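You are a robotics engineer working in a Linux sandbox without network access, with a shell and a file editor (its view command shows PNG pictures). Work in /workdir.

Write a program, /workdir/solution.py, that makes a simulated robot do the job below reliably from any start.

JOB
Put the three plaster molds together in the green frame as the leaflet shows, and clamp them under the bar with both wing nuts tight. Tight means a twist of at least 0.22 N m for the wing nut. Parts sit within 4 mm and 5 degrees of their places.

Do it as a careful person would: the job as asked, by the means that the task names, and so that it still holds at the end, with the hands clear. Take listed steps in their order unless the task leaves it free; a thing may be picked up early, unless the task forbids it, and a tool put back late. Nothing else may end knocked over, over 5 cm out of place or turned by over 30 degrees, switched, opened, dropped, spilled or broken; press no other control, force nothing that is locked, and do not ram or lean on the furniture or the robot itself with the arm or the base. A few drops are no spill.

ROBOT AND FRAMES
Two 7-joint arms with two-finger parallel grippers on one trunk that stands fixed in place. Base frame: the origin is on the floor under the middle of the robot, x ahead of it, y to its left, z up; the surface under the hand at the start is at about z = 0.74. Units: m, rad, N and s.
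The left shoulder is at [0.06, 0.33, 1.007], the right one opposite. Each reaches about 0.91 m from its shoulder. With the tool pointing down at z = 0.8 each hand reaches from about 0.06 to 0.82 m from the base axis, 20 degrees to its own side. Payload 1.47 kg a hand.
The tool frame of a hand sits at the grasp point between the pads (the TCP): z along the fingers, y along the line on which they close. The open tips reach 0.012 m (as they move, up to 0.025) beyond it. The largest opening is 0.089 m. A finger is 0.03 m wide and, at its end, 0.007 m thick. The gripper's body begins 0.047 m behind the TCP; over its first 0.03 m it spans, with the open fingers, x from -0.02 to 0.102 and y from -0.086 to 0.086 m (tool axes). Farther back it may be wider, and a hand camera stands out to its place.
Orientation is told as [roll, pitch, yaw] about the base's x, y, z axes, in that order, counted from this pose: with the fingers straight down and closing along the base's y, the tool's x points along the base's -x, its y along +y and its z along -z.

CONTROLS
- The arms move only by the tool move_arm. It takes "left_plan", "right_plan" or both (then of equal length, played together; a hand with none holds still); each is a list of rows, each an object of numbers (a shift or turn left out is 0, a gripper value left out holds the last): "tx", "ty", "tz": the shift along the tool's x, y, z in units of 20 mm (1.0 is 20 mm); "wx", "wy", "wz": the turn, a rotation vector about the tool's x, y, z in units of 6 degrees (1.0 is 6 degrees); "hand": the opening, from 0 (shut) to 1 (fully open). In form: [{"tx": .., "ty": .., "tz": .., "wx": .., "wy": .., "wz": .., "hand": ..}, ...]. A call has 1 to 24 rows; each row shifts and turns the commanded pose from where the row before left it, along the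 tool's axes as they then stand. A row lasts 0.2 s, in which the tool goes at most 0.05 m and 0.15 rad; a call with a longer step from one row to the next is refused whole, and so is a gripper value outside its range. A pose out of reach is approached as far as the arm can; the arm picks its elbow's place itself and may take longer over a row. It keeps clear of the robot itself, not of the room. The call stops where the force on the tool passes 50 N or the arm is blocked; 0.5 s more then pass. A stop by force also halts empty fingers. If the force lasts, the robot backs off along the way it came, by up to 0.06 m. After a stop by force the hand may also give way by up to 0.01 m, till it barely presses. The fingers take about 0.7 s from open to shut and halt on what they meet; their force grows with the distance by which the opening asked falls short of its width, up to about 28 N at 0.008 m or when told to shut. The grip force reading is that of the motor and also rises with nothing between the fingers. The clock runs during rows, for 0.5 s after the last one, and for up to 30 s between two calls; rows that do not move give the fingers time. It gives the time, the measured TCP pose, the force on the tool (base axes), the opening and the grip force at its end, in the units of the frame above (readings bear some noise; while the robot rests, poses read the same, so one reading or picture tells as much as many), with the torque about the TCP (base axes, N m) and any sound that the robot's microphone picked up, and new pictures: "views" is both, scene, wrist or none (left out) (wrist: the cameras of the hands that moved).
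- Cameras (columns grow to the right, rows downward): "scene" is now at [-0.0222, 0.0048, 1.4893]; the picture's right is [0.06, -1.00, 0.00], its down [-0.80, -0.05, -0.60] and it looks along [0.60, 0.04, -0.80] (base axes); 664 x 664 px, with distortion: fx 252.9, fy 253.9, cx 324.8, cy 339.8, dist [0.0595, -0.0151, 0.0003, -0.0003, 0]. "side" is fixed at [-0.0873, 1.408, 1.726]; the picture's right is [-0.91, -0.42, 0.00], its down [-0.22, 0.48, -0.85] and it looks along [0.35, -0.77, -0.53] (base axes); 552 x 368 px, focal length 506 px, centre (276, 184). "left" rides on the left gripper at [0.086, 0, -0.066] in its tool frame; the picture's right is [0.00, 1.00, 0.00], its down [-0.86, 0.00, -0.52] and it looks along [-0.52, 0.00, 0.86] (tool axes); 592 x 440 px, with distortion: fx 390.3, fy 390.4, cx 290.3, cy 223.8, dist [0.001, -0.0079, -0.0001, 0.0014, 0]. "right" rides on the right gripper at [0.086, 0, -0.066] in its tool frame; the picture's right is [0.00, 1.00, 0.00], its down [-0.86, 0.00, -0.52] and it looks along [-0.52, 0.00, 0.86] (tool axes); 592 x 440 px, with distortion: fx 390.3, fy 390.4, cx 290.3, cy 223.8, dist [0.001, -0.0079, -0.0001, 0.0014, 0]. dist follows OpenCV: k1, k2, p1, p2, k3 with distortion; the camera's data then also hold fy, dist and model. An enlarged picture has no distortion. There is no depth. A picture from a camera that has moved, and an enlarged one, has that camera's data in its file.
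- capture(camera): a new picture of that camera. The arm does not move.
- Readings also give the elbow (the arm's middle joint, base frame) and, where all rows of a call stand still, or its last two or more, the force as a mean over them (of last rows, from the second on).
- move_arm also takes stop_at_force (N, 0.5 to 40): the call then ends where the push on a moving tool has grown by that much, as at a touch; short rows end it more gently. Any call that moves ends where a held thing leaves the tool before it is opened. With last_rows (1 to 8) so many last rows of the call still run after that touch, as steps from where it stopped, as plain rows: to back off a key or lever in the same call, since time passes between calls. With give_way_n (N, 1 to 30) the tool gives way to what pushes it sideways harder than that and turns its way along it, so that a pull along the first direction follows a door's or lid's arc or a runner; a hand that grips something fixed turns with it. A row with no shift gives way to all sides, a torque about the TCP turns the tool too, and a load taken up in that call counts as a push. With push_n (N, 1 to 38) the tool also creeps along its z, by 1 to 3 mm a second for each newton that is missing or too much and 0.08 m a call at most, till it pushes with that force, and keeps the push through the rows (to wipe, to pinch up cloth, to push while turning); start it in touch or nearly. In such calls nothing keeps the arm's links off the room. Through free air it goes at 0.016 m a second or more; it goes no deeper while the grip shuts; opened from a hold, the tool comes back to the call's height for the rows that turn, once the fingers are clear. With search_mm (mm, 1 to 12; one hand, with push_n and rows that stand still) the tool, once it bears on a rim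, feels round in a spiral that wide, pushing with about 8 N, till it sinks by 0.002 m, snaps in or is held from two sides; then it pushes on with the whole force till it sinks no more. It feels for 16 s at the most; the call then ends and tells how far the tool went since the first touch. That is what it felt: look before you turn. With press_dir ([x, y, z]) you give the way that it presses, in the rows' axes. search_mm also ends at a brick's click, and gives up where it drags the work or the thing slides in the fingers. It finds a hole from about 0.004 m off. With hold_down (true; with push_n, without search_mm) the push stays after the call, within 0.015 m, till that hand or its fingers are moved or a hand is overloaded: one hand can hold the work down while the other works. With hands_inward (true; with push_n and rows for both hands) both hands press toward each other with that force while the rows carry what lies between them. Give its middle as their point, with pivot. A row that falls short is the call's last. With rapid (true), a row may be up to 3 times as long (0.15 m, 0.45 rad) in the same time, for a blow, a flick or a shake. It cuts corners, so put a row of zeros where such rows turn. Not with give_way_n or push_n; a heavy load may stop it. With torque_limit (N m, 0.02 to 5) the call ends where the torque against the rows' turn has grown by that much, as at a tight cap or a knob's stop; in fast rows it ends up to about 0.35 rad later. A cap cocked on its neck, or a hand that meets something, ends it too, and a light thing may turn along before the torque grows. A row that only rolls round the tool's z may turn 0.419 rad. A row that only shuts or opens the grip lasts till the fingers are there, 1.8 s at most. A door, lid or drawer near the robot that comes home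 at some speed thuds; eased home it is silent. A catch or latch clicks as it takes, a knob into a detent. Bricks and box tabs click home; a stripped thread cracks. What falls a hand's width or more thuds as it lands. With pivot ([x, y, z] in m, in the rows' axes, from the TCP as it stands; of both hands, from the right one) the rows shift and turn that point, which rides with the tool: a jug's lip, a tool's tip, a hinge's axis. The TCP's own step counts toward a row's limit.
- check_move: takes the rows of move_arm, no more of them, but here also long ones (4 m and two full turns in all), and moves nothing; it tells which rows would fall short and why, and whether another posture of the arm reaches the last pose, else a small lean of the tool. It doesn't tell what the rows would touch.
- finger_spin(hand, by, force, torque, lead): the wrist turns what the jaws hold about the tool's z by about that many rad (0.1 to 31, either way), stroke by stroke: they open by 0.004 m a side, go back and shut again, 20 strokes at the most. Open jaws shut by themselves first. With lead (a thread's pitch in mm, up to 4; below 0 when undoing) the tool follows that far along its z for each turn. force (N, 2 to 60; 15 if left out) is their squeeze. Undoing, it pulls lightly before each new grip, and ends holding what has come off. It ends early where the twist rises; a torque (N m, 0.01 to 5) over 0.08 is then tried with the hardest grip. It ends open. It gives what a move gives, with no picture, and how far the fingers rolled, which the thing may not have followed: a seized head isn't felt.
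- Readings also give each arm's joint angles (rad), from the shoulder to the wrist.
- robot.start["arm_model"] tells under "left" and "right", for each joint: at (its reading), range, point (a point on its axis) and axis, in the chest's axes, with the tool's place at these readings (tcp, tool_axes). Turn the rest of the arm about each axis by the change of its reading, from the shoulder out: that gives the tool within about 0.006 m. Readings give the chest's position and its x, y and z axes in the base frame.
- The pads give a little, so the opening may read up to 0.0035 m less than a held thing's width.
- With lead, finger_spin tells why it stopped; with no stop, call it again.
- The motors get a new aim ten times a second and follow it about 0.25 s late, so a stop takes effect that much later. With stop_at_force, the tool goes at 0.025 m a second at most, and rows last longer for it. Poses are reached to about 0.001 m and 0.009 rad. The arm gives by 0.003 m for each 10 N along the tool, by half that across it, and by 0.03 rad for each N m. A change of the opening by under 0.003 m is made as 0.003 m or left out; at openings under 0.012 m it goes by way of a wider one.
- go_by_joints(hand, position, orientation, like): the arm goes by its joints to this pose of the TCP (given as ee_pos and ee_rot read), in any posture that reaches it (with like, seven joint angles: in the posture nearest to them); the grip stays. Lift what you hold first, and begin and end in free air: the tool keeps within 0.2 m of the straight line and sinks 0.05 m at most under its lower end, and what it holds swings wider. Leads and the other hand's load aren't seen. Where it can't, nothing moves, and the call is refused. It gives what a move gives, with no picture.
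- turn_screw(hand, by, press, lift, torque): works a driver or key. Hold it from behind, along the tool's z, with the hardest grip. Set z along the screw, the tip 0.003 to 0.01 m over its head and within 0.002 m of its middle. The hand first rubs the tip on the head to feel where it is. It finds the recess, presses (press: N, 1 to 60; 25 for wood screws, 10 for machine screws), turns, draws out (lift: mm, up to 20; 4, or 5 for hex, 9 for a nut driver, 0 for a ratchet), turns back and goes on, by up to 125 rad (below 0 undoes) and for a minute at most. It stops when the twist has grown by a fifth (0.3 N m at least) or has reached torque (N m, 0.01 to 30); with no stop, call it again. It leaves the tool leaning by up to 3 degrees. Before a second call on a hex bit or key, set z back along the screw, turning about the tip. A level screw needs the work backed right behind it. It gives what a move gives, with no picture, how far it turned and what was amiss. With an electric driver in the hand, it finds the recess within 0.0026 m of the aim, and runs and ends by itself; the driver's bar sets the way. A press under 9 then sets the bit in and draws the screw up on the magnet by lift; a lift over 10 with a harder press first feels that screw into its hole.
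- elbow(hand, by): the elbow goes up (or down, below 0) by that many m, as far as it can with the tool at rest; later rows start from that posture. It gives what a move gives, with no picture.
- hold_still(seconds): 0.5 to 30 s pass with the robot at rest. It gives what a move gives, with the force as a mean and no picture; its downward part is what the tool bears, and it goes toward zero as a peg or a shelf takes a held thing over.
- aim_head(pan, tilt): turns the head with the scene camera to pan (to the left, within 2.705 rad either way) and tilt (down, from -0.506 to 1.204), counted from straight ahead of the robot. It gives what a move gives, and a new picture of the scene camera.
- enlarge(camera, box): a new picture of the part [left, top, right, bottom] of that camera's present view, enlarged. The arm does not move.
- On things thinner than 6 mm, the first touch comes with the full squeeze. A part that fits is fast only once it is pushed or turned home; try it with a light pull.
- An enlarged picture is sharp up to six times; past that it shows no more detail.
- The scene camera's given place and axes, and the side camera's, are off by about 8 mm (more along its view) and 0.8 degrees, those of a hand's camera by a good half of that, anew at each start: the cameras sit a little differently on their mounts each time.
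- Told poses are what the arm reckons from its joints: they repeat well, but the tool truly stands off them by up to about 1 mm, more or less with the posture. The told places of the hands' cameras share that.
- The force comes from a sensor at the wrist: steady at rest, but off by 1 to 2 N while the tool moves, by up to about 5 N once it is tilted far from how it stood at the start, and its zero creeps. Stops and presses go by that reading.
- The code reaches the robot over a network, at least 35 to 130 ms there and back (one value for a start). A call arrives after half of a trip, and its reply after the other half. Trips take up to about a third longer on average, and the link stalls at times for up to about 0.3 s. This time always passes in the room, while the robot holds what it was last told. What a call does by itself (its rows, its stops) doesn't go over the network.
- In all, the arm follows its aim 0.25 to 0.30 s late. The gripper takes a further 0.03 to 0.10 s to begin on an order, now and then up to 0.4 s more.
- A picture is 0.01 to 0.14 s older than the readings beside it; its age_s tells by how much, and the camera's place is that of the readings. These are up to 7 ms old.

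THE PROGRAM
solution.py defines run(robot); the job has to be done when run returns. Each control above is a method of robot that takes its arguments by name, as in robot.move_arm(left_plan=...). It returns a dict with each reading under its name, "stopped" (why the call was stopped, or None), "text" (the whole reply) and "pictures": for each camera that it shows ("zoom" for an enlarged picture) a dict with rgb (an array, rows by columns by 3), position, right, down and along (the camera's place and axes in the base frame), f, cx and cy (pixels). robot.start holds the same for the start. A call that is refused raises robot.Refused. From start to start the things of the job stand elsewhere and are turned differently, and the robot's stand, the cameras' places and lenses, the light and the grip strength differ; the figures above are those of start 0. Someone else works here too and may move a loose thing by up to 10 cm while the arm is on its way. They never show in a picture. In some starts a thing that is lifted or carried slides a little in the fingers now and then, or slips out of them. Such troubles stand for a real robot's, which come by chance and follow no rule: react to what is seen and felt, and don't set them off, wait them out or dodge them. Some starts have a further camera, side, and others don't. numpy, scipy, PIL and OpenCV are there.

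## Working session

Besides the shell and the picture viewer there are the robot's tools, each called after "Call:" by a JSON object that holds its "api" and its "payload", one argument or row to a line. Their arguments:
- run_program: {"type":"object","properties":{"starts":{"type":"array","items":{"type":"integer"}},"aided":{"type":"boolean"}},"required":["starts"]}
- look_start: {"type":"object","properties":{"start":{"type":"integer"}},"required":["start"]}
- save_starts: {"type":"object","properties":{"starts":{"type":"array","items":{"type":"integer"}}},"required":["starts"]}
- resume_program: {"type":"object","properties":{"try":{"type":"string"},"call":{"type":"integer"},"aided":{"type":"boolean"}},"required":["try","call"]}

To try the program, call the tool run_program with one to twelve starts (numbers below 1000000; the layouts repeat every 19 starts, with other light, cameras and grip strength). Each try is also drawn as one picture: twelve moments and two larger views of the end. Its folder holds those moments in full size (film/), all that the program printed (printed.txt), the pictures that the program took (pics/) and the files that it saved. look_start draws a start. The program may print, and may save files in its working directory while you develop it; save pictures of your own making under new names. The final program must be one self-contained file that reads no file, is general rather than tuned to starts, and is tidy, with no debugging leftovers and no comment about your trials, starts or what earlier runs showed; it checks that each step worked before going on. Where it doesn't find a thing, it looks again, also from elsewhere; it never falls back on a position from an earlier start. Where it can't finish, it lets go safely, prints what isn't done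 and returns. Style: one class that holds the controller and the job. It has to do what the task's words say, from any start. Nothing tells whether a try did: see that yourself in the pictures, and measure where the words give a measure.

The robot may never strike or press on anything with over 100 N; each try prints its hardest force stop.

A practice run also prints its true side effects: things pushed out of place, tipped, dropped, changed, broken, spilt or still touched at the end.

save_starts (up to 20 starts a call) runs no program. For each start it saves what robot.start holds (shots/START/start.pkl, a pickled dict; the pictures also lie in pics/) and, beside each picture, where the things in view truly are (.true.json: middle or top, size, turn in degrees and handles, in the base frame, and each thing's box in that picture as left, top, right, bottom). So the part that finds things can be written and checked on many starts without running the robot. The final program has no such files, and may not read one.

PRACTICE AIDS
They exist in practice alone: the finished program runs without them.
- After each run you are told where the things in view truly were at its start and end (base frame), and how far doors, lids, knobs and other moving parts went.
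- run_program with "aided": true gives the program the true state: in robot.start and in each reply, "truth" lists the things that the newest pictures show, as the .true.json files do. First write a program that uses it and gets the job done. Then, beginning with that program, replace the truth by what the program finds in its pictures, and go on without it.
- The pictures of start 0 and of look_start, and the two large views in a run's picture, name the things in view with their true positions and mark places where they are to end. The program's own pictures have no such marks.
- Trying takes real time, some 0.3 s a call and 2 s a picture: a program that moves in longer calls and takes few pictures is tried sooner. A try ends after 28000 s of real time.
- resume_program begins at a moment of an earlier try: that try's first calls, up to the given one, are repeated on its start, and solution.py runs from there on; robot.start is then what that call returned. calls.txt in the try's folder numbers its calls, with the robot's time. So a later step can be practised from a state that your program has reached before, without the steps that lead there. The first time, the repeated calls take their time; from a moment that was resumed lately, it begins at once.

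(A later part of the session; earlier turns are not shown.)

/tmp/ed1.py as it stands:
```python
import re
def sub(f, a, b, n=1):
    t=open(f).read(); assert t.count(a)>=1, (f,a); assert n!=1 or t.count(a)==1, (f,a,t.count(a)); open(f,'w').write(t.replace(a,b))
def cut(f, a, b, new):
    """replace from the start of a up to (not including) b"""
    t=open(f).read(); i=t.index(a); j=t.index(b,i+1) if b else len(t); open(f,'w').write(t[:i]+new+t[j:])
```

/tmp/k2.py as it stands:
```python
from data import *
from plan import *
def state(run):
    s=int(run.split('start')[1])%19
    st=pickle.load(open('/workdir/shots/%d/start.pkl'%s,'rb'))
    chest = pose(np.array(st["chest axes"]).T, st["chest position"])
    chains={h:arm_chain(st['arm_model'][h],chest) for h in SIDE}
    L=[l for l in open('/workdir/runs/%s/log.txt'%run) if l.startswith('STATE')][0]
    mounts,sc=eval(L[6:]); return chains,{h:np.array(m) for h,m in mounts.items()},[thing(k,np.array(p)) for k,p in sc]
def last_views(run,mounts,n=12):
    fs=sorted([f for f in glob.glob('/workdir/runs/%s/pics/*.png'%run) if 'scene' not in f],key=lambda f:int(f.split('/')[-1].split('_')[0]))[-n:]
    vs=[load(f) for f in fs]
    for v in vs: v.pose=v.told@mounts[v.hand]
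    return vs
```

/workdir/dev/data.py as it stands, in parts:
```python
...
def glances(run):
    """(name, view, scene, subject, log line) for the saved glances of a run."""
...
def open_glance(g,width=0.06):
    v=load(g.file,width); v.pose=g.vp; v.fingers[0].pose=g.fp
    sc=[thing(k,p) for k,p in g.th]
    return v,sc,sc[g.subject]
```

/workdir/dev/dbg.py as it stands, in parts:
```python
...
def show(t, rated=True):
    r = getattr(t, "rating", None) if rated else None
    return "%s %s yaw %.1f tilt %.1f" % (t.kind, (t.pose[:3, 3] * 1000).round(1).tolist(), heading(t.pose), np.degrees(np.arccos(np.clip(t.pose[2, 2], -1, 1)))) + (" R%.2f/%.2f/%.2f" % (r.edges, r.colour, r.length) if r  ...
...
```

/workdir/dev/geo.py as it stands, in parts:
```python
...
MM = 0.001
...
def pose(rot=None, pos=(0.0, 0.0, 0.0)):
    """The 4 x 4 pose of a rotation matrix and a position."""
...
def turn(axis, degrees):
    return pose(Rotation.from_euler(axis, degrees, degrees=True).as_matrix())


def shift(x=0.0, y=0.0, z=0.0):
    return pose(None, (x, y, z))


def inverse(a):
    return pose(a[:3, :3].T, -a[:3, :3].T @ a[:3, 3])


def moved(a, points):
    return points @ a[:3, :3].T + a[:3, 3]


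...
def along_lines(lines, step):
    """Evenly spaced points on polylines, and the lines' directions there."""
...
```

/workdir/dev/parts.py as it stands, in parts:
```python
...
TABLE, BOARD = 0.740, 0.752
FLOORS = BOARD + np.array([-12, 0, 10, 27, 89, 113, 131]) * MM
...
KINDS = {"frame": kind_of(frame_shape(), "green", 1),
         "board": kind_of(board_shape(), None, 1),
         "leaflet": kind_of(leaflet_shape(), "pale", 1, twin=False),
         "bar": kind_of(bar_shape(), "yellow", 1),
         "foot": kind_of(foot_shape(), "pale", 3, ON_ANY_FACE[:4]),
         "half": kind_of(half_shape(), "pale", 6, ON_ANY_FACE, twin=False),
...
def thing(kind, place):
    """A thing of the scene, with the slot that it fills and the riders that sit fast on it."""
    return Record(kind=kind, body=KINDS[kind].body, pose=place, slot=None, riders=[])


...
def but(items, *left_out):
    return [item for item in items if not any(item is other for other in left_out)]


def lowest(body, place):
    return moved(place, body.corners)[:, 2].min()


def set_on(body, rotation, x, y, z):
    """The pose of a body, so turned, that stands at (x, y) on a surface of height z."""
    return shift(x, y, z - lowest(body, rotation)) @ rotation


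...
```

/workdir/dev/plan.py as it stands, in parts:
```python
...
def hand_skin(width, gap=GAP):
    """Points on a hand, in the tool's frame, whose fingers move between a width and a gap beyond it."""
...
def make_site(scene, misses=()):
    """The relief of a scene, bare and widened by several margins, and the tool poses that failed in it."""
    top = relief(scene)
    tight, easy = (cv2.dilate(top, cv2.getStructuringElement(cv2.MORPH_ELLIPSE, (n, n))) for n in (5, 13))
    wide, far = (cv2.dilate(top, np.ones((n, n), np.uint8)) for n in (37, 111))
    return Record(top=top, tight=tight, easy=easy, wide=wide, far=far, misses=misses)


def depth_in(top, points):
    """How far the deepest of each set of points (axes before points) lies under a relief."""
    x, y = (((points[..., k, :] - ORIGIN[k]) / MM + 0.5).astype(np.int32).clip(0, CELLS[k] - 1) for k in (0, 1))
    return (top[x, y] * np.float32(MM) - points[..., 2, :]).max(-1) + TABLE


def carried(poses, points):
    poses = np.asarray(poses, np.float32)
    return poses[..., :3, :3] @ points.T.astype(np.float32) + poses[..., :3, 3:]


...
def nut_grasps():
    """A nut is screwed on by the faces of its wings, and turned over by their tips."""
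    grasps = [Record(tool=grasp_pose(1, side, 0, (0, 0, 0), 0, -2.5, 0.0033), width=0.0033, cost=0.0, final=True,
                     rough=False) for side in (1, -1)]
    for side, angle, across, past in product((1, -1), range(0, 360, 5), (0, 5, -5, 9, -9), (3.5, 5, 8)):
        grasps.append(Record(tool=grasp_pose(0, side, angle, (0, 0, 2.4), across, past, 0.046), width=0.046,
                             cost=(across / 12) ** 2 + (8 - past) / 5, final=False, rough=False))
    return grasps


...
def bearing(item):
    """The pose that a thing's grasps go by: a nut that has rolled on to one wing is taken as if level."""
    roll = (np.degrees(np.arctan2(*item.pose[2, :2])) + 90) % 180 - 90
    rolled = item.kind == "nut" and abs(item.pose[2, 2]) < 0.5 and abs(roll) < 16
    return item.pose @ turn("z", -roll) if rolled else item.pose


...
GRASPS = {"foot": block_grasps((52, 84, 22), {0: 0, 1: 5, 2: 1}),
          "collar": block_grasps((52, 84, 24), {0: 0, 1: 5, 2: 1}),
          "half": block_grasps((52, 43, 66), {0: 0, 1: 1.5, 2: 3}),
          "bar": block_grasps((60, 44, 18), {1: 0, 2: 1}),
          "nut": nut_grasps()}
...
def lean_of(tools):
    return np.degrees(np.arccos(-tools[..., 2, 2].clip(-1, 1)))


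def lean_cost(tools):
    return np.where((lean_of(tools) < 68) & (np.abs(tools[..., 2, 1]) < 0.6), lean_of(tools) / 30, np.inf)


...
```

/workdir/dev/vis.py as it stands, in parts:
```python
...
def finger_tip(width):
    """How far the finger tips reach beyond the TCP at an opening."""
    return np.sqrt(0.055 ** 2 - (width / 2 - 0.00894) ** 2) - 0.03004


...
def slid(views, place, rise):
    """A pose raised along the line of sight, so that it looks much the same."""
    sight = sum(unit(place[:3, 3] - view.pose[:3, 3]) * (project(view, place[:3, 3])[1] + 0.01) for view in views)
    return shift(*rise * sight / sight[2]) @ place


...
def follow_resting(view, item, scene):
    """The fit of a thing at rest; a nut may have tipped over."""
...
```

```bash
cd /workdir/dev && grep -n "finger_tip" vis.py kin.py geo.py | head -3; grep -n "def finger_tip" -A5 vis.py; cat > /tmp/w2.py <<'E'
exec(open('/tmp/k2.py').read())
body=KINDS['nut'].body
facets = [solid[facet] for solid in body.solids for facet in ConvexHull(solid).simplices]
P=along_lines(facets, 0.3*MM)[0]
site=make_site([])
combos=list(product((1, -1), range(0, 360, 5), (0, 5, -5, 9, -9), (3.5, 5, 8)))
G=GRASPS['nut'][2:]
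for rest in ((97.5,11.5),(119,0)):
    nut=thing('nut',set_on(body,turn('xy',rest),0.5,0,TABLE))
    print(rest,show(nut),(nut.pose[2,3]-TABLE)*1000)
    for c,g in zip(combos,G):
        if c[0]<0: continue
        tool=bearing(nut)@g.tool
        if not np.isfinite(lean_cost(tool[None])[0]): continue
        d=depth_in(site.tight,carried(tool,hand_skin(0.046)))
        if d>-0.7*MM: continue
        q=moved(inverse(tool@shift(z=finger_tip(0.046))),moved(nut.pose,P))/MM
        out=[]
        for s in (1,-1):
            e=q[q[:,1]*s>21.3]
            inside=np.minimum(np.minimum(-e[:,2],15-np.abs(e[:,0])),(12.5-np.abs(e[:,0])-e[:,2]*0.83)/1.3)
            out.append((round(inside.max(),1),round(inside.mean(),1)))
        print(c[1:],'lean %.0f'%lean_of(tool),'d %.1f'%(d*1000),'cost %.2f'%g.cost,out)
E
./py /tmp/w2.py
```

```text
vis.py:10:def finger_tip(width):
vis.py:17:    inner, tip = width / 2 / MM - 1, finger_tip(width) / MM + 1.5
vis.py:473:    tips = tool @ shift(z=finger_tip(width) - 0.008)
10:def finger_tip(width):
11-    """How far the finger tips reach beyond the TCP at an opening."""
12-    return np.sqrt(0.055 ** 2 - (width / 2 - 0.00894) ** 2) - 0.03004
13-
14-
15-def fingers_shape(width):
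(97.5, 11.5) nut    [500.    0.  747.9] yaw 0.0 up [-0.2   0.97 -0.13] tilt 97.3 7.89506580280086
(230, -9, 3.5) lean 33 d -2.8 cost 1.46 [(np.float64(1.9), np.float64(-1.5)), (np.float64(8.8), np.float64(4.8))]
(230, -9, 5) lean 33 d -1.5 cost 1.16 [(np.float64(2.9), np.float64(-0.0)), (np.float64(9.8), np.float64(6.2))]
(235, -5, 3.5) lean 28 d -1.0 cost 1.07 [(np.float64(2.3), np.float64(-1.4)), (np.float64(9.1), np.float64(5.3))]
(235, -9, 3.5) lean 28 d -2.9 cost 1.46 [(np.float64(1.9), np.float64(-1.5)), (np.float64(8.9), np.float64(5.3))]
(235, -9, 5) lean 28 d -1.5 cost 1.16 [(np.float64(2.9), np.float64(0.0)), (np.float64(9.8), np.float64(6.6))]
(240, -5, 3.5) lean 23 d -1.5 cost 1.07 [(np.float64(2.0), np.float64(-1.4)), (np.float64(9.3), np.float64(5.7))]
(240, -9, 3.5) lean 23 d -3.0 cost 1.46 [(np.float64(1.8), np.float64(-1.4)), (np.float64(8.9), np.float64(5.7))]
(240, -9, 5) lean 23 d -1.6 cost 1.16 [(np.float64(2.9), np.float64(0.1)), (np.float64(9.9), np.float64(6.9))]
(245, -5, 3.5) lean 18 d -2.0 cost 1.07 [(np.float64(1.8), np.float64(-1.4)), (np.float64(9.5), np.float64(6.2))]
(245, -9, 3.5) lean 18 d -3.2 cost 1.46 [(np.float64(1.7), np.float64(-1.4)), (np.float64(9.0), np.float64(6.1))]
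(245, -9, 5) lean 18 d -1.8 cost 1.16 [(np.float64(2.9), np.float64(0.1)), (np.float64(9.9), np.float64(7.2))]
(250, 0, 3.5) lean 13 d -1.4 cost 0.90 [(np.float64(1.5), np.float64(-1.2)), (np.float64(9.6), np.float64(6.6))]
(250, -5, 3.5) lean 13 d -2.5 cost 1.07 [(np.float64(1.5), np.float64(-1.2)), (np.float64(9.6), np.float64(6.6))]
(250, -5, 5) lean 13 d -1.1 cost 0.77 [(np.float64(3.0), np.float64(0.3)), (np.float64(11.1), np.float64(8.1))]
(250, -9, 3.5) lean 13 d -3.4 cost 1.46 [(np.float64(1.5), np.float64(-1.2)), (np.float64(9.0), np.float64(6.4))]
(250, -9, 5) lean 13 d -1.9 cost 1.16 [(np.float64(2.8), np.float64(0.2)), (np.float64(10.0), np.float64(7.4))]
(255, 0, 3.5) lean 8 d -2.5 cost 0.90 [(np.float64(1.3), np.float64(-1.1)), (np.float64(9.6), np.float64(7.0))]
(255, 0, 5) lean 8 d -1.0 cost 0.60 [(np.float64(2.8), np.float64(0.4)), (np.float64(11.1), np.float64(8.4))]
(255, 5, 3.5) lean 8 d -1.8 cost 1.07 [(np.float64(1.3), np.float64(-1.1)), (np.float64(9.5), np.float64(5.2))]
(255, -5, 3.5) lean 8 d -3.1 cost 1.07 [(np.float64(1.3), np.float64(-1.1)), (np.float64(9.6), np.float64(7.0))]
(255, -5, 5) lean 8 d -1.6 cost 0.77 [(np.float64(2.8), np.float64(0.4)), (np.float64(11.1), np.float64(8.5))]
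(255, 9, 3.5) lean 8 d -1.3 cost 1.46 [(np.float64(1.3), np.float64(-1.4)), (np.float64(6.6), np.float64(1.6))]
(255, -9, 3.5) lean 8 d -3.7 cost 1.46 [(np.float64(1.3), np.float64(-1.1)), (np.float64(9.1), np.float64(6.6))]
(255, -9, 5) lean 8 d -2.2 cost 1.16 [(np.float64(2.7), np.float64(0.4)), (np.float64(10.2), np.float64(7.6))]
(260, 0, 3.5) lean 3 d -3.5 cost 0.90 [(np.float64(1.1), np.float64(-0.9)), (np.float64(9.7), np.float64(7.4))]
(260, 0, 5) lean 3 d -2.0 cost 0.60 [(np.float64(2.6), np.float64(0.6)), (np.float64(11.2), np.float64(8.7))]
(260, 5, 3.5) lean 3 d -3.3 cost 1.07 [(np.float64(1.1), np.float64(-0.9)), (np.float64(9.7), np.float64(5.5))]
(260, 5, 5) lean 3 d -1.8 cost 0.77 [(np.float64(2.6), np.float64(0.5)), (np.float64(10.0), np.float64(5.7))]
(260, -5, 3.5) lean 3 d -3.7 cost 1.07 [(np.float64(1.1), np.float64(-0.9)), (np.float64(9.7), np.float64(7.4))]
(260, -5, 5) lean 3 d -2.2 cost 0.77 [(np.float64(2.6), np.float64(0.6)), (np.float64(11.1), np.float64(8.8))]
(260, 9, 3.5) lean 3 d -3.1 cost 1.46 [(np.float64(1.1), np.float64(-1.3)), (np.float64(6.5), np.float64(1.9))]
(260, 9, 5) lean 3 d -1.6 cost 1.16 [(np.float64(2.6), np.float64(0.0)), (np.float64(7.3), np.float64(1.9))]
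(260, -9, 3.5) lean 3 d -3.9 cost 1.46 [(np.float64(1.1), np.float64(-0.9)), (np.float64(9.2), np.float64(6.8))]
(260, -9, 5) lean 3 d -2.4 cost 1.16 [(np.float64(2.6), np.float64(0.6)), (np.float64(10.4), np.float64(7.7))]
(265, 0, 3.5) lean 2 d -3.6 cost 0.90 [(np.float64(0.9), np.float64(-0.7)), (np.float64(9.7), np.float64(7.7))]
(265, 0, 5) lean 2 d -2.1 cost 0.60 [(np.float64(2.4), np.float64(0.8)), (np.float64(11.2), np.float64(9.0))]
(265, 5, 3.5) lean 2 d -3.8 cost 1.07 [(np.float64(0.9), np.float64(-0.7)), (np.float64(9.7), np.float64(5.8))]
(265, 5, 5) lean 2 d -2.3 cost 0.77 [(np.float64(2.4), np.float64(0.7)), (np.float64(10.5), np.float64(6.0))]
(265, -5, 3.5) lean 2 d -3.4 cost 1.07 [(np.float64(0.9), np.float64(-0.7)), (np.float64(9.7), np.float64(7.7))]
(265, -5, 5) lean 2 d -1.9 cost 0.77 [(np.float64(2.4), np.float64(0.8)), (np.float64(11.1), np.float64(9.1))]
(265, 9, 3.5) lean 2 d -3.9 cost 1.46 [(np.float64(0.9), np.float64(-1.2)), (np.float64(6.5), np.float64(2.2))]
(265, 9, 5) lean 2 d -2.4 cost 1.16 [(np.float64(2.4), np.float64(0.1)), (np.float64(7.5), np.float64(2.2))]
(265, -9, 3.5) lean 2 d -3.2 cost 1.46 [(np.float64(0.9), np.float64(-0.7)), (np.float64(9.4), np.float64(7.0))]
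(265, -9, 5) lean 2 d -1.7 cost 1.16 [(np.float64(2.4), np.float64(0.8)), (np.float64(10.7), np.float64(7.8))]
(270, 0, 3.5) lean 7 d -2.5 cost 0.90 [(np.float64(0.8), np.float64(-0.5)), (np.float64(9.7), np.float64(8.0))]
(270, 0, 5) lean 7 d -1.0 cost 0.60 [(np.float64(2.3), np.float64(1.0)), (np.float64(11.2), np.float64(9.2))]
(270, 5, 3.5) lean 7 d -3.2 cost 1.07 [(np.float64(0.8), np.float64(-0.5)), (np.float64(9.7), np.float64(6.0))]
(270, 5, 5) lean 7 d -1.7 cost 0.77 [(np.float64(2.3), np.float64(0.9)), (np.float64(11.1), np.float64(6.4))]
(270, -5, 3.5) lean 7 d -1.9 cost 1.07 [(np.float64(0.8), np.float64(-0.5)), (np.float64(9.7), np.float64(8.0))]
(270, 9, 3.5) lean 7 d -3.7 cost 1.46 [(np.float64(0.8), np.float64(-1.2)), (np.float64(7.1), np.float64(2.6))]
(270, 9, 5) lean 7 d -2.2 cost 1.16 [(np.float64(2.3), np.float64(0.1)), (np.float64(7.7), np.float64(2.6))]
(270, -9, 3.5) lean 7 d -1.4 cost 1.46 [(np.float64(0.8), np.float64(-0.5)), (np.float64(9.6), np.float64(7.1))]
(275, 0, 3.5) lean 12 d -1.5 cost 0.90 [(np.float64(1.5), np.float64(-0.2)), (np.float64(10.0), np.float64(8.3))]
(275, 5, 3.5) lean 12 d -2.6 cost 1.07 [(np.float64(1.3), np.float64(-0.3)), (np.float64(9.8), np.float64(6.3))]
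(275, 5, 5) lean 12 d -1.1 cost 0.77 [(np.float64(2.7), np.float64(1.1)), (np.float64(11.1), np.float64(6.7))]
(275, 9, 3.5) lean 12 d -3.4 cost 1.46 [(np.float64(0.8), np.float64(-1.1)), (np.float64(7.6), np.float64(3.0))]
(275, 9, 5) lean 12 d -2.0 cost 1.16 [(np.float64(2.2), np.float64(0.1)), (np.float64(7.6), np.float64(3.0))]
(280, 5, 3.5) lean 17 d -2.0 cost 1.07 [(np.float64(1.8), np.float64(-0.1)), (np.float64(9.8), np.float64(6.6))]
(280, 9, 3.5) lean 17 d -3.2 cost 1.46 [(np.float64(1.0), np.float64(-1.0)), (np.float64(8.1), np.float64(3.4))]
(280, 9, 5) lean 17 d -1.8 cost 1.16 [(np.float64(2.4), np.float64(0.2)), (np.float64(8.1), np.float64(3.4))]
(285, 5, 3.5) lean 22 d -1.5 cost 1.07 [(np.float64(2.3), np.float64(0.2)), (np.float64(9.9), np.float64(6.8))]
(285, 9, 3.5) lean 22 d -3.0 cost 1.46 [(np.float64(1.2), np.float64(-0.9)), (np.float64(8.6), np.float64(3.8))]
(285, 9, 5) lean 22 d -1.6 cost 1.16 [(np.float64(2.5), np.float64(0.2)), (np.float64(8.6), np.float64(3.9))]
(290, 5, 3.5) lean 27 d -1.0 cost 1.07 [(np.float64(2.7), np.float64(0.5)), (np.float64(10.0), np.float64(7.1))]
(290, 9, 3.5) lean 27 d -2.9 cost 1.46 [(np.float64(1.4), np.float64(-0.8)), (np.float64(8.9), np.float64(4.3))]
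(290, 9, 5) lean 27 d -1.5 cost 1.16 [(np.float64(2.6), np.float64(0.3)), (np.float64(9.1), np.float64(4.3))]
(295, 9, 3.5) lean 32 d -2.8 cost 1.46 [(np.float64(1.5), np.float64(-0.6)), (np.float64(8.9), np.float64(4.7))]
(295, 9, 5) lean 32 d -1.5 cost 1.16 [(np.float64(2.7), np.float64(0.3)), (np.float64(9.5), np.float64(4.8))]
(300, 9, 3.5) lean 37 d -2.7 cost 1.46 [(np.float64(1.6), np.float64(-0.5)), (np.float64(9.0), np.float64(5.1))]
(300, 9, 5) lean 37 d -1.5 cost 1.16 [(np.float64(2.8), np.float64(0.4)), (np.float64(9.8), np.float64(5.3))]
(305, 9, 3.5) lean 42 d -2.6 cost 1.46 [(np.float64(1.7), np.float64(-0.3)), (np.float64(9.0), np.float64(5.4))]
(305, 9, 5) lean 42 d -1.5 cost 1.16 [(np.float64(2.8), np.float64(0.4)), (np.float64(9.8), np.float64(5.7))]
(310, 9, 3.5) lean 47 d -2.6 cost 1.46 [(np.float64(1.8), np.float64(-0.2)), (np.float64(9.0), np.float64(5.7))]
(310, 9, 5) lean 47 d -1.6 cost 1.16 [(np.float64(2.9), np.float64(0.5)), (np.float64(9.9), np.float64(6.1))]
(315, 9, 3.5) lean 52 d -2.5 cost 1.46 [(np.float64(1.9), np.float64(-0.1)), (np.float64(9.0), np.float64(6.0))]
(315, 9, 5) lean 52 d -1.6 cost 1.16 [(np.float64(2.9), np.float64(0.5)), (np.float64(9.9), np.float64(6.5))]
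(320, 9, 3.5) lean 57 d -2.3 cost 1.46 [(np.float64(2.0), np.float64(0.1)), (np.float64(9.2), np.float64(6.2))]
(320, 9, 5) lean 57 d -1.5 cost 1.16 [(np.float64(2.9), np.float64(0.6)), (np.float64(9.9), np.float64(6.8))]
(325, 9, 3.5) lean 62 d -2.0 cost 1.46 [(np.float64(2.2), np.float64(0.2)), (np.float64(9.4), np.float64(6.4))]
(325, 9, 5) lean 62 d -1.3 cost 1.16 [(np.float64(3.0), np.float64(0.7)), (np.float64(9.9), np.float64(7.0))]
(330, 9, 3.5) lean 67 d -1.9 cost 1.46 [(np.float64(2.3), np.float64(0.4)), (np.float64(9.6), np.float64(6.6))]
(330, 9, 5) lean 67 d -1.3 cost 1.16 [(np.float64(3.0), np.float64(0.8)), (np.float64(10.1), np.float64(7.3))]
(119, 0) nut    [500.     0.   747.18] yaw 0.0 up [ 0.    0.87 -0.48] tilt 119.0 7.1813815518784185
(210, -9, 3.5) lean 31 d -1.2 cost 1.46 [(np.float64(6.1), np.float64(0.4)), (np.float64(6.1), np.float64(0.4))]
(215, -9, 3.5) lean 26 d -1.3 cost 1.46 [(np.float64(6.1), np.float64(0.5)), (np.float64(6.1), np.float64(0.5))]
(220, -9, 3.5) lean 21 d -1.5 cost 1.46 [(np.float64(6.0), np.float64(0.8)), (np.float64(6.0), np.float64(0.8))]
(225, -9, 3.5) lean 16 d -1.7 cost 1.46 [(np.float64(5.9), np.float64(1.0)), (np.float64(5.9), np.float64(1.0))]
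(230, -5, 3.5) lean 11 d -1.2 cost 1.07 [(np.float64(6.1), np.float64(1.2)), (np.float64(6.1), np.float64(1.2))]
(230, -9, 3.5) lean 11 d -1.9 cost 1.46 [(np.float64(5.8), np.float64(1.2)), (np.float64(5.8), np.float64(1.2))]
(235, 0, 3.5) lean 6 d -1.2 cost 0.90 [(np.float64(6.0), np.float64(1.5)), (np.float64(6.0), np.float64(1.5))]
(235, 5, 3.5) lean 6 d -0.7 cost 1.07 [(np.float64(6.0), np.float64(1.5)), (np.float64(6.0), np.float64(1.5))]
(235, -5, 3.5) lean 6 d -1.8 cost 1.07 [(np.float64(6.0), np.float64(1.5)), (np.float64(6.0), np.float64(1.5))]
(235, -9, 3.5) lean 6 d -2.2 cost 1.46 [(np.float64(5.7), np.float64(1.5)), (np.float64(5.7), np.float64(1.5))]
(240, 0, 3.5) lean 1 d -2.3 cost 0.90 [(np.float64(5.9), np.float64(1.8)), (np.float64(5.9), np.float64(1.8))]
(240, 0, 5) lean 1 d -0.8 cost 0.60 [(np.float64(7.4), np.float64(3.3)), (np.float64(7.4), np.float64(3.3))]
(240, 5, 3.5) lean 1 d -2.2 cost 1.07 [(np.float64(5.9), np.float64(1.8)), (np.float64(5.9), np.float64(1.8))]
(240, 5, 5) lean 1 d -0.7 cost 0.77 [(np.float64(7.4), np.float64(3.2)), (np.float64(7.4), np.float64(3.2))]
(240, -5, 3.5) lean 1 d -2.4 cost 1.07 [(np.float64(5.9), np.float64(1.8)), (np.float64(5.9), np.float64(1.8))]
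(240, -5, 5) lean 1 d -0.9 cost 0.77 [(np.float64(7.4), np.float64(3.3)), (np.float64(7.4), np.float64(3.3))]
(240, 9, 3.5) lean 1 d -2.1 cost 1.46 [(np.float64(5.9), np.float64(0.9)), (np.float64(5.9), np.float64(0.9))]
(240, -9, 3.5) lean 1 d -2.5 cost 1.46 [(np.float64(5.6), np.float64(1.8)), (np.float64(5.6), np.float64(1.8))]
(240, -9, 5) lean 1 d -1.0 cost 1.16 [(np.float64(6.5), np.float64(3.2)), (np.float64(6.5), np.float64(3.2))]
(245, 0, 3.5) lean 4 d -1.7 cost 0.90 [(np.float64(5.8), np.float64(2.1)), (np.float64(5.8), np.float64(2.1))]
(245, 5, 3.5) lean 4 d -2.0 cost 1.07 [(np.float64(5.8), np.float64(2.0)), (np.float64(5.8), np.float64(2.0))]
(245, -5, 3.5) lean 4 d -1.3 cost 1.07 [(np.float64(5.8), np.float64(2.1)), (np.float64(5.8), np.float64(2.1))]
(245, 9, 3.5) lean 4 d -2.3 cost 1.46 [(np.float64(5.8), np.float64(1.0)), (np.float64(5.8), np.float64(1.0))]
(245, 9, 5) lean 4 d -0.8 cost 1.16 [(np.float64(7.1), np.float64(1.8)), (np.float64(7.1), np.float64(1.8))]
(245, -9, 3.5) lean 4 d -1.0 cost 1.46 [(np.float64(5.5), np.float64(2.1)), (np.float64(5.5), np.float64(2.1))]
(250, 5, 3.5) lean 9 d -1.4 cost 1.07 [(np.float64(5.7), np.float64(2.3)), (np.float64(5.7), np.float64(2.3))]
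(250, 9, 3.5) lean 9 d -2.0 cost 1.46 [(np.float64(5.7), np.float64(1.1)), (np.float64(5.7), np.float64(1.1))]
(255, 5, 3.5) lean 14 d -0.8 cost 1.07 [(np.float64(5.6), np.float64(2.5)), (np.float64(5.6), np.float64(2.5))]
(255, 9, 3.5) lean 14 d -1.8 cost 1.46 [(np.float64(5.6), np.float64(1.1)), (np.float64(5.6), np.float64(1.1))]
(260, 9, 3.5) lean 19 d -1.6 cost 1.46 [(np.float64(5.5), np.float64(1.2)), (np.float64(5.5), np.float64(1.2))]
(265, 9, 3.5) lean 24 d -1.4 cost 1.46 [(np.float64(5.3), np.float64(1.3)), (np.float64(5.3), np.float64(1.3))]
(270, 9, 3.5) lean 29 d -1.3 cost 1.46 [(np.float64(5.1), np.float64(1.4)), (np.float64(5.1), np.float64(1.4))]
(275, 9, 3.5) lean 34 d -1.2 cost 1.46 [(np.float64(5.2), np.float64(1.5)), (np.float64(5.2), np.float64(1.5))]
(280, 9, 3.5) lean 39 d -1.1 cost 1.46 [(np.float64(5.3), np.float64(1.6)), (np.float64(5.3), np.float64(1.6))]
(285, 9, 3.5) lean 44 d -1.1 cost 1.46 [(np.float64(5.4), np.float64(1.7)), (np.float64(5.4), np.float64(1.7))]
(290, 9, 3.5) lean 49 d -1.1 cost 1.46 [(np.float64(5.4), np.float64(1.8)), (np.float64(5.4), np.float64(1.8))]
(295, 9, 3.5) lean 54 d -0.9 cost 1.46 [(np.float64(5.5), np.float64(1.9)), (np.float64(5.5), np.float64(1.9))]
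```

```bash
cd /workdir/dev && sed -n 200,546p vis.py
```

```text
def refined(views, kind, place, scene, stiff=stiffness([10, 10, 6, 8, 8, 8]), reaches=(9, 7, 6, 4, 3, 3)):
    """A thing fitted to the pictures from a rough pose, with its rating."""
    item = thing(kind, place)
    adjust(views, [(item, stiff)], scene, reaches)
    item.rating = rate(views, item, scene)
    return item


def slid(views, place, rise):
    """A pose raised along the line of sight, so that it looks much the same."""
    sight = sum(unit(place[:3, 3] - view.pose[:3, 3]) * (project(view, place[:3, 3])[1] + 0.01) for view in views)
    return shift(*rise * sight / sight[2]) @ place


def floor_gap(body, place):
    gaps = FLOORS - lowest(body, place)
    return gaps[np.abs(gaps).argmin()]


def likeliest_rest(views, nut, scene):
    """A nut is too small to show its tilt well: it is tried on each of the rests that it is near."""
    best, least = nut.pose, rate(views, nut, scene).edges - 0.04
    for rest, spin in product(KINDS["nut"].rests, KINDS["nut"].spins):
        way = nut.pose @ inverse(rest @ spin)
        yaw = np.degrees(np.arctan2(way[1, 0] - way[0, 1], way[0, 0] + way[1, 1]))
        place = shift(*nut.pose[:3, 3]) @ turn("z", yaw) @ rest @ spin
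        if apart(place, nut.pose)[1] < 40:
            place = slid(views, place, floor_gap(nut.body, place))
            fit = refined(views, "nut", place, scene, LEVEL, (12, 9, 7, 5, 4, 3))
            if fit.rating.edges > least:
                best, least = fit.pose, fit.rating.edges
    return best


def settle(views, item, scene):
    """Levels a thing that seems nearly level, and sets it on the floor that it is near: heights are
    known better than they are seen."""
    upwards, others = item.pose[2, :3], but(scene, item)
    if item.kind == "nut":
        item.pose = likeliest_rest(views, item, others)
    elif np.abs(item.body.corners @ (upwards - np.rint(upwards))).max() < 1.7 * MM:
        item.pose = item.pose @ pose(Rotation.align_vectors([upwards], [np.rint(upwards)])[0].as_matrix())
        adjust(views, [(item, LEVEL)], others, (7, 5, 4, 3))
    if -0.0045 < floor_gap(item.body, item.pose) < 0.003:
        item.pose = slid(views, item.pose, floor_gap(item.body, item.pose))


# ---------------------------------------------------------------- searching

def outline_mask(view, items):
    mask = np.zeros(view.size[::-1], np.uint8)
    for item in items:
        for solid in item.body.solids:
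            hull = cv2.convexHull(project(view, moved(item.pose, solid))[0].clip(-2000, 3000).astype(np.int32))
            cv2.fillConvexPoly(mask, hull, 1)
            cv2.polylines(mask, [hull], True, 1, 30 if item.body.radius > 0.3 else 6)
    return mask


def colour_map(views, tint, height, scene):
    """Over MAP at that height: the share of the views that show a colour clear of the scene's things."""
    total = 0.0
    for view in views:
        clear = 1 - outline_mask(view, view.fingers + [item for item in scene if item.kind != "board"])
        layers = cv2.merge([clear * view.tints[tint], 255 * clear])
        pixels, inside = project(view, MAP + height * UP)
        total = total + sample(layers, pixels) * inside[..., None] / 255
    return total[..., 0] / (total[..., 1] + 0.3)


def edge_fields(view, middle, scale, half):
    """Around a pixel, rescaled: for each of 8 directions, how near (0 to 100) an edge runs that way."""
    warp = np.c_[scale * np.eye(2), half - scale * middle]
    image = cv2.GaussianBlur(view.image, (0, 0), 0.6 / scale) if scale < 0.6 else view.image
    patch = cv2.warpAffine(image, warp, (2 * half, 2 * half), borderMode=cv2.BORDER_REPLICATE)
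    dx, dy = cv2.Sobel(patch, cv2.CV_32F, 1, 0), cv2.Sobel(patch, cv2.CV_32F, 0, 1)
    gain = 4 * max(1.0, scale)
    edges = cv2.Canny((gain * dx).astype(np.int16), (gain * dy).astype(np.int16), 60, 120, L2gradient=True)
    way = np.arctan2(2 * (dx * dy).sum(2), (dx * dx - dy * dy).sum(2)) * 4 / np.pi
    gaps = [cv2.distanceTransform(((edges == 0) | (np.abs((way - k + 4) % 8 - 4) > 0.9)).astype(np.uint8),
                                  cv2.DIST_L2, 3) for k in range(8)]
    return (100 / (1 + np.minimum(gaps, 99) ** 2 / 5)).astype(np.uint8)


def search(views, kind, spot, rotations, span, floors, scene):
    """For each rotation the best place of a thing near a spot, by its edges: (score, pose), best first."""
    body = KINDS[kind].body
    grain = 0.3 * MM + body.radius / 65
    steps = np.arange(-span, span + grain, 1.5 * grain)
    shifts = np.stack(np.meshgrid(steps, steps, np.array(floors) - floors[0]), -1).reshape(-1, 3)
    trials = [thing(kind, set_on(body, rotation, *spot[:2], floors[0])) for rotation in rotations]
    scores, centre = np.zeros((len(trials), len(shifts))), trials[0].pose[:3, 3]
    for view in views:
        middle = project(view, centre)[0]
        scale = moved(inverse(view.pose), centre)[2] / view.f / grain
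        slides = np.rint(scale * (project(view, centre + shifts)[0] - middle)).astype(int)
        wide, half = np.abs(slides).max(), int(1.4 * body.radius / grain)
        windows = sliding_window_view(edge_fields(view, middle, scale, half + wide), (2 * wide + 1,) * 2, (1, 2))
        for k, trial in enumerate(trials):
            _, pixels, normals = edges_in(view, trial, scene)
            at = np.rint(scale * (pixels - middle) + half).astype(int).clip(0, 2 * half - 1)
            way = np.rint(np.arctan2(normals[:, 1], normals[:, 0]) * 8 / np.pi).astype(int) % 8
            total = windows[way[::2], at[::2, 1], at[::2, 0]].sum(0, dtype=np.uint16)
            scores[k] += total[slides[:, 1] + wide, slides[:, 0] + wide] / 50 - 0.4 * len(at)
    found = [(row.max() * body.step, shift(*shifts[row.argmax()]) @ t.pose) for row, t in zip(scores, trials)]
    return sorted(found, key=lambda option: -option[0])


def attitudes(kind, stage):
    """The rotations to try: first upright, then on the other faces, then leaning on something."""
    known = KINDS[kind]
    leans = [turn("z", -a) @ turn("x", 16) @ turn("z", a) for a in range(0, 360 // len(known.spins), 45)]
    rests = (known.rests[:known.usual], known.rests[known.usual:],
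             [lean @ rest for lean in leans for rest in known.rests[:known.usual]],
             [turn("xy", (a, b)) for a in range(0, 360, 30) for b in (-60, -30, 0, 30, 60)])[stage]
    step = np.degrees(4 * MM / known.body.radius + 0.04) * (1 + (stage > 2))
    return [turn("z", yaw) @ rest for rest in rests
            for yaw in np.arange(0, 360 / len(known.spins) if abs(rest[2, 2]) > 0.999 else 360, step)]


def alike(kind, a, b, distance, degrees):
    """Whether two poses of a thing look the same, within so much."""
    return any((np.array(apart(a @ spin, b)) < (distance, degrees)).all() for spin in KINDS[kind].spins)


def is_convincing(item, least):
    return item.rating.edges > least and item.rating.colour > 0.35 and item.rating.length > 6 * item.body.radius


def right_way_round(views, item, scene):
    """A half turned end for end has nearly the same edges: the best of its four ways."""
    flips = [turn(axis, 180) for axis in "xyz"] if item.kind == "half" else []
    return max([item] + [refined(views, "half", item.pose @ flip, scene) for flip in flips], key=merit)


def recognise(views, kinds, spot, floor, scene, span=0.03, stages=3):
    """The thing on a floor near a spot that the pictures bear out best, or None if they don't show the spot."""
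    views = [view for view in views if in_sight(view, spot[None], scene)[0]]
    views = sorted(views, key=lambda view: np.linalg.norm(project(view, spot)[0] - view.centre + (0, 40)))[:5]
    floors = floor + np.array([-0.012, -0.006, 0.0])
    found = []
    for stage in range(stages if views else 0):
        for kind in kinds:
            starts = []
            for _, place in search(views[:3], kind, spot, attitudes(kind, stage), span, floors, scene):
                if len(starts) < 3 and not any(alike(kind, place, other, 1.0, 25) for other in starts):
                    starts.append(place)
            found += [refined(views, kind, place, scene) for place in starts]
        if max(found, key=merit).rating.edges > 0.68:
            break
    return right_way_round(views, max(found, key=merit), scene) if found else None


def strongest(votes, blur, tried):
    """The place and strength of the strongest patch in a colour map, away from the spots tried."""
    votes = cv2.GaussianBlur(votes, (0, 0), blur / 0.003)
    for spot in tried:
        votes[np.linalg.norm(MAP[..., :2] - spot[:2], axis=2) < 0.035] = 0.0
    at = np.unravel_index(votes.argmax(), votes.shape)
    return MAP[at], votes[at]


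def lacking(scene, kinds):
    return [kind for kind in kinds if sum(item.kind == kind for item in scene) < KINDS[kind].count]


def find_parts(views, scene, allowed):
    """Adds to the scene the lacking small parts that the pictures show on the allowed part of MAP:
    first the plain ones, then doubtful ones, then those on other things."""
    groups = ((("collar",), 0.013, 0.013, 0.35), (("foot", "half"), 0.023, 0.013, 0.35), (("nut",), 0.008, 0.008, 0.15))
    over_frame = (np.abs(moved(inverse(scene[0].pose), MAP)[..., :2]) < (0.18, 0.07)).all(2)
    passes = [(0.62, False, BOARD, allowed), (0.48, False, BOARD, allowed), (0.55, True, BOARD, allowed)]
    passes += [(0.58, True, floor, allowed & over_frame) for floor in FLOORS[3:]]
    for (least, on_others, floor, area), (kinds, height, blur, faint) in product(passes, groups):
        tried, tint = [], KINDS[kinds[0]].tint
        while lacking(scene, kinds) and len(tried) < (4 if floor == BOARD else 2):
            known = [item for item in scene if not on_others or KINDS[item.kind].tint == tint]
            spot, strength = strongest(colour_map(views, tint, floor + height, known) * area, blur, tried)
            if strength < faint:
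                break
            item = recognise(views, lacking(scene, kinds), spot + (floor + height) * UP, floor, scene)
            if item and is_convincing(item, least) and is_vacant(item, scene):
                settle(views, item, scene)
                scene.append(item)
            else:
                tried.append(spot)


def is_vacant(item, scene):
    """Whether no known thing lies where a new one is thought to be."""
    core = moved(item.pose, 0.6 * item.body.corners)
    return not any(apart(item.pose, other.pose)[0] < 0.015
                   or (clearance(other.body, moved(inverse(other.pose), core)) < 0).mean() > 0.2
                   for other in scene if other.kind != "board")


def find_large(views, kind, spot, yaws, span, scene, floor=BOARD):
    """A large thing that stands upright near a spot, turned by one of the yaws."""
    views = [view for view in views if in_sight(view, spot[None], [])[0]]
    views.sort(key=lambda view: np.linalg.norm(project(view, spot)[0] - view.centre))
    rotations = [turn("z", yaw) for yaw in yaws]
    for part in (1, 0.4, 0.2):
        place = search(views[:4], kind, spot, rotations, part * span, [floor], scene)[0][1]
        spot = place[:3, 3]
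    return thing(kind, place)


def patch_of(views, tint, scene):
    """The cells of MAP in the strongest large patch of a colour; None if there is none."""
    votes = colour_map(views, tint, 0.765, scene)
    spot, strength = strongest(votes, 0.03, [])
    patches = cv2.connectedComponents((cv2.GaussianBlur(votes, (0, 0), 3) > 0.35).astype(np.uint8))[1]
    near = (np.linalg.norm(MAP - spot, axis=2) < 0.03) & (patches > 0)
    return MAP[patches == np.bincount(patches[near]).argmax()] if strength > 0.2 and near.any() else None


def find_by_colour(views, kind, scene):
    """The frame or the bar, from the patch of its colour; None if there is none."""
    cells = patch_of(views, KINDS[kind].tint, scene)
    if cells is None:
        return None
    axis = np.linalg.svd(cells - cells.mean(0), full_matrices=False)[2][0]
    yaw = np.degrees(np.arctan2(axis[1], axis[0])) % 180 - 180
    return find_large(views, kind, cells.mean(0) + 0.765 * UP, yaw + np.arange(-8, 9, 2), 0.06, scene)


def find_setting(views, overview, mounts):
    """Calibrates the hands' cameras, and gives frame, board, leaflet and bar; nothing without the frame."""
    frame = find_by_colour(views, "frame", [])
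    if frame is None:
        return []
    yaws = heading(frame.pose) + np.arange(-30, 31, 2)
    leaflet = find_large([overview], "leaflet", moved(frame.pose, np.array([0, 0.19, 0])), yaws, 0.12, [], TABLE)
    bar = find_by_colour(views, "bar", [frame, leaflet])
    scene = [frame, leaflet] + [bar] * (bar is not None)
    adjust(views, [(item, FLAT) for item in but(scene, leaflet)], scene, (20, 16, 12, 10, 7, 5, 4), 0.5, mounts)
    boards = [find_large(some, "board", frame.pose[:3, 3], yaws[10:-10], 0.15, scene, TABLE)
              for some in ([overview], views)]
    for item in boards + [leaflet]:
        adjust(views, [(item, SLIDING)], scene, (24, 24, 16, 16, 10, 7, 5))
    return [frame, max(boards, key=lambda board: rate(views, board, scene).edges)] + scene[1:]


def find_rag(views):
    """The orange rag as an obstacle, in a list that is empty if there is none."""
    cells = patch_of(views, "orange", [])
    if cells is None:
        return []
    middle = cells.mean(0)
    solid = np.r_[cells - middle, 0.7 * (cells - middle) + 0.08 * UP] / MM
    return [Record(body=shape([solid[ConvexHull(solid).vertices]], []), pose=shift(*middle + TABLE * UP))]


def on_table(board):
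    """The part of MAP that isn't beyond the table's front edge, which the board lies close to."""
    return moved(inverse(board.pose), MAP)[..., 1] > -0.2


def follow_thing(view, item, scene, stiff, nudges=()):
    """The best fit of a thing to a close view, from its pose and, if need be, from the nudged ones."""
    fits, others = [], but(scene, item)
    for guess in [item.pose] + [nudge @ item.pose for nudge in nudges]:
        rough = thing(item.kind, guess)
        adjust([reduced(view, 3)], [(rough, stiff)], others, (12, 9, 6, 4))
        fits += [refined([view], item.kind, place, others, stiff, (10, 8, 6, 5, 4, 3)) for place in (guess, rough.pose)]
        if max(fits, key=merit).rating.edges > 0.65:
            break
    return max(fits, key=merit)


def follow_held(view, item, scene, tool, width, play):
    """The fit of a thing in the fingers, where it may slide and swing, and wobble by some degrees.
    A change in height is trusted only if it is clear; a nut is too small to show one."""
    tips = tool @ shift(z=finger_tip(width) - 0.008)
    slips = [tips @ slip @ inverse(tips) for slip in (shift(z=0.008), turn("y", 14), turn("y", -14))]
    fit = follow_thing(view, item, scene, stiffness([5, 1, 5, play, 8, play], tool[:3, :3]), slips)
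    rise = fit.pose[2, 3] - item.pose[2, 3] - SWELL
    fit.dz = rise + SWELL  #DBG
    doubt = 1.0 if item.kind == "nut" else np.exp(-(rise / (1.6 * MM)) ** 2)
    fit.pose = slid([view], fit.pose, -SWELL - doubt * rise)
    return fit


def tippings(item):
    """The ways in which a block may have tipped, with one side on a rim."""
    base = item.pose @ shift(z=item.body.low[2])
    return [base @ shift(z=0.002) @ turn(axis, angle) @ inverse(base) for axis in "xy" for angle in (-7, 7)]


def follow_resting(view, item, scene):
    """The fit of a thing at rest; a nut may have tipped over."""
    others = but(scene, item)
    fit = follow_thing(view, item, scene, RESTING, tippings(item) if item.kind != "nut" else ())
    if item.kind == "nut":
        fit = refined([view], "nut", likeliest_rest([view], fit, others), others, LEVEL, (3,))
        floor = lowest(item.body, item.pose) + floor_gap(item.body, item.pose)
        if fit.rating.edges < 0.68:
            other = recognise([view], ["nut"], item.pose[:3, 3], max(floor, BOARD), others, 0.02)
            better = other and is_convincing(other, fit.rating.edges + 0.04) and is_vacant(other, others)
            fit = other if better else fit
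    z = fit.pose[2, 3]  #DBG
    settle([view], fit, others)
    fit.dz = z - fit.pose[2, 3]  #DBG
    return fit


def follow_screwed(view, nut, scene):
    """The fit of a nut on its stud, at the height that it was left at."""
    fit = follow_thing(view, nut, scene, LEVEL)
    fit.dz = fit.pose[2, 3] - nut.pose[2, 3]  #DBG
    fit.pose = slid([view], fit.pose, nut.pose[2, 3] - fit.pose[2, 3])
    return fit


def follow_neighbour(view, item, scene):
    """Fits a resting thing anew if the view shows it well; gives whether it may still be there."""
    if rate([view], item, scene).length < 6 * item.body.radius:
        return True
    fit = refined([view], item.kind, item.pose, but(scene, item), stiffness([2, 2, 2, 1.5, 1.5, 3]))
    if fit.rating.edges < 0.55 and item.slot is not None:
        LOG("  neighbour first", show(fit))  #DBG
        fit = max(fit, follow_thing(view, item, scene, RESTING, tippings(item)), key=merit)
    if fit.rating.edges > 0.55:
        item.pose = fit.pose
        settle([view], item, scene)
    if fit.rating.edges < 0.45: LOG("  neighbour", show(fit))  #DBG
    return fit.rating.edges > 0.33


def frame_share(views, frame, scene):
    """The share of the edges of the frame and its riders that the views bear out; 1 if they hardly show them."""
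    ratings = [rate(views, item, scene) for item in [frame] + frame.riders]
    length = sum(rating.length for rating in ratings)
    return sum(rating.edges * rating.length for rating in ratings) / length if length > 0.5 else 1.0


def follow_frame(views, frame, scene):
    """Fits the frame and its riders anew, far only if that is clearly better; gives their share."""
    if frame_share(views, frame, scene) < 1:
        adjust(views, [(frame, stiffness([1, 1, 0.01, 0.001, 0.001, 0.25]))], scene, (5, 4, 3))
    near, share = frame.pose, frame_share(views, frame, scene)
    if share < 0.65:
        adjust(views, [(frame, stiffness([3, 3, 0.01, 0.001, 0.001, 0.5]))], scene, (12, 9, 7, 5, 4, 3))
        if frame_share(views, frame, scene) < max(share + 0.08, 0.45):
            set_pose(frame, near)
    LOG("  frame", round(share, 2), round(frame_share(views, frame, scene), 2), show(frame))  #DBG
    return frame_share(views, frame, scene)
```

```bash
cd /workdir/dev && cat > /tmp/e30.py <<'E'
exec(open('/tmp/ed1.py').read())
sub('plan.py','''    for side, angle, across, past in product((1, -1), range(0, 360, 5), (0, 5, -5, 9, -9), (3.5, 5, 8)):
''','''    bites = [*product((0, 5, -5, 9, -9), (5, 8)), (9, 3.5), (-9, 3.5)]
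    for side, angle, (across, past) in product((1, -1), range(0, 360, 5), bites):
''')
sub('vis.py','''def floor_gap(body, place):
    gaps = FLOORS - lowest(body, place)
    return gaps[np.abs(gaps).argmin()]
''','''def floor_gaps(body, place, scene):
    """How far each level that a thing may lie on is over its bottom; the table counts only beside the board."""
    board = scene[1]
    covered = (np.abs(moved(inverse(board.pose), place[:3, 3])) + body.radius < board.body.high)[:2].all()
    return FLOORS[int(covered):] - lowest(body, place)


def floor_gap(body, place, scene):
    return min(floor_gaps(body, place, scene), key=abs)
''')
sub('vis.py','floor_gap(nut.body, place))','floor_gap(nut.body, place, scene))')
sub('vis.py','''    upwards, others = item.pose[2, :3], but(scene, item)
    if item.kind == "nut":
''','''    upwards, others = item.pose[2, :3], but(scene, item)
    item.pose = slid(views, item.pose, max(0.0, floor_gaps(item.body, item.pose, scene)[0] - 0.002))
    if item.kind == "nut":
''')
sub('vis.py','''    if -0.0045 < floor_gap(item.body, item.pose) < 0.003:
        item.pose = slid(views, item.pose, floor_gap(item.body, item.pose))
''','''    gap = floor_gap(item.body, item.pose, scene)
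    if -0.0045 < gap < 0.003:
        item.pose = slid(views, item.pose, gap)
''')
sub('vis.py','floor = lowest(item.body, item.pose) + floor_gap(item.body, item.pose)','floor = lowest(item.body, item.pose) + floor_gap(item.body, item.pose, scene)')
E
python /tmp/e30.py; grep -n "floor_gap" *.py | grep -v "^bak"; grep -n "settle(" vis.py job.py; cat > /tmp/w3.py <<'E'
from data import *
from plan import *
for n in ('g065','g070','g075'):
    g=[f for f in glances('021_start43') if n in str(f)][0]
    v,sc=open_glance(g,0.06)[:2]
    nut=min([t for t in sc if t.kind=='nut'],key=lambda t:t.pose[2,3]); print(show(nut), sc[1].kind, sc[1].body.high)
    f=follow_resting(v,nut,sc); print('  ->',show(f))
E
grep -n "def glances" -A16 data.py; ./py /tmp/w3.py
```

```text
vis.py:214:def floor_gaps(body, place, scene):
vis.py:221:def floor_gap(body, place, scene):
vis.py:222:    return min(floor_gaps(body, place, scene), key=abs)
vis.py:233:            place = slid(views, place, floor_gap(nut.body, place, scene))
vis.py:244:    item.pose = slid(views, item.pose, max(0.0, floor_gaps(item.body, item.pose, scene)[0] - 0.002))
vis.py:250:    gap = floor_gap(item.body, item.pose, scene)
vis.py:503:        floor = lowest(item.body, item.pose) + floor_gap(item.body, item.pose, scene)
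vis.py:240:def settle(views, item, scene):
vis.py:390:                settle(views, item, scene)
vis.py:509:    settle([view], fit, others)
vis.py:532:        settle([view], item, scene)
job.py:188:            settle(views, item, self.scene)
job.py:210:                settle(views, item, self.scene)
52:def glances(run):
53-    """(name, view, scene, subject, log line) for the saved glances of a run."""
54-    pics=[(f[:-5]+'.png',json.load(open(f))) for f in glob.glob(run+'/pics/*.json') if re.search(r'_(left|right)\.json',f)]
55-    pics.sort(key=lambda p:int(p[0].split('/')[-1].split('_')[0]))
56-    L=open(run+'/log.txt').read().split('\n'); out={}; k=0
57-    for i,l in enumerate(L):
58-        if l.startswith('  saved'):
59-            n=l.split()[1]; told,vp,fp,th=pickle.load(open(f'{run}/{n}.pkl','rb'))
60-            while np.linalg.norm(np.array(pics[k][1]['position'])-told[:3,3])>1e-4: k+=1
61-            line=[x for x in L[max(0,i-4):i] if x.startswith('  glance')][-1]; p=np.array(eval(re.search(r'\[.*?\]',line).group()))/1000
62-            out[n]=Record(file=pics[k][0],vp=vp,fp=fp,th=th,subject=int(np.argmin([np.linalg.norm(q[:3,3]-p) for _,q in th])),line=line); k+=1
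63-    return out
64-def open_glance(g,width=0.06):
65-    v=load(g.file,width); v.pose=g.vp; v.fingers[0].pose=g.fp
66-    sc=[thing(k,p) for k,p in g.th]
67-    return v,sc,sc[g.subject]Traceback (most recent call last):
  File "/tmp/w3.py", line 4, in <module>
    g=[f for f in glances('021_start43') if n in str(f)][0]
                  ~~~~~~~^^^^^^^^^^^^^^^
  File "/workdir/dev/data.py", line 56, in glances
    L=open(run+'/log.txt').read().split('\n'); out={}; k=0
      ~~~~^^^^^^^^^^^^^^^^
FileNotFoundError: [Errno 2] No such file or directory: '021_start43/log.txt'
```

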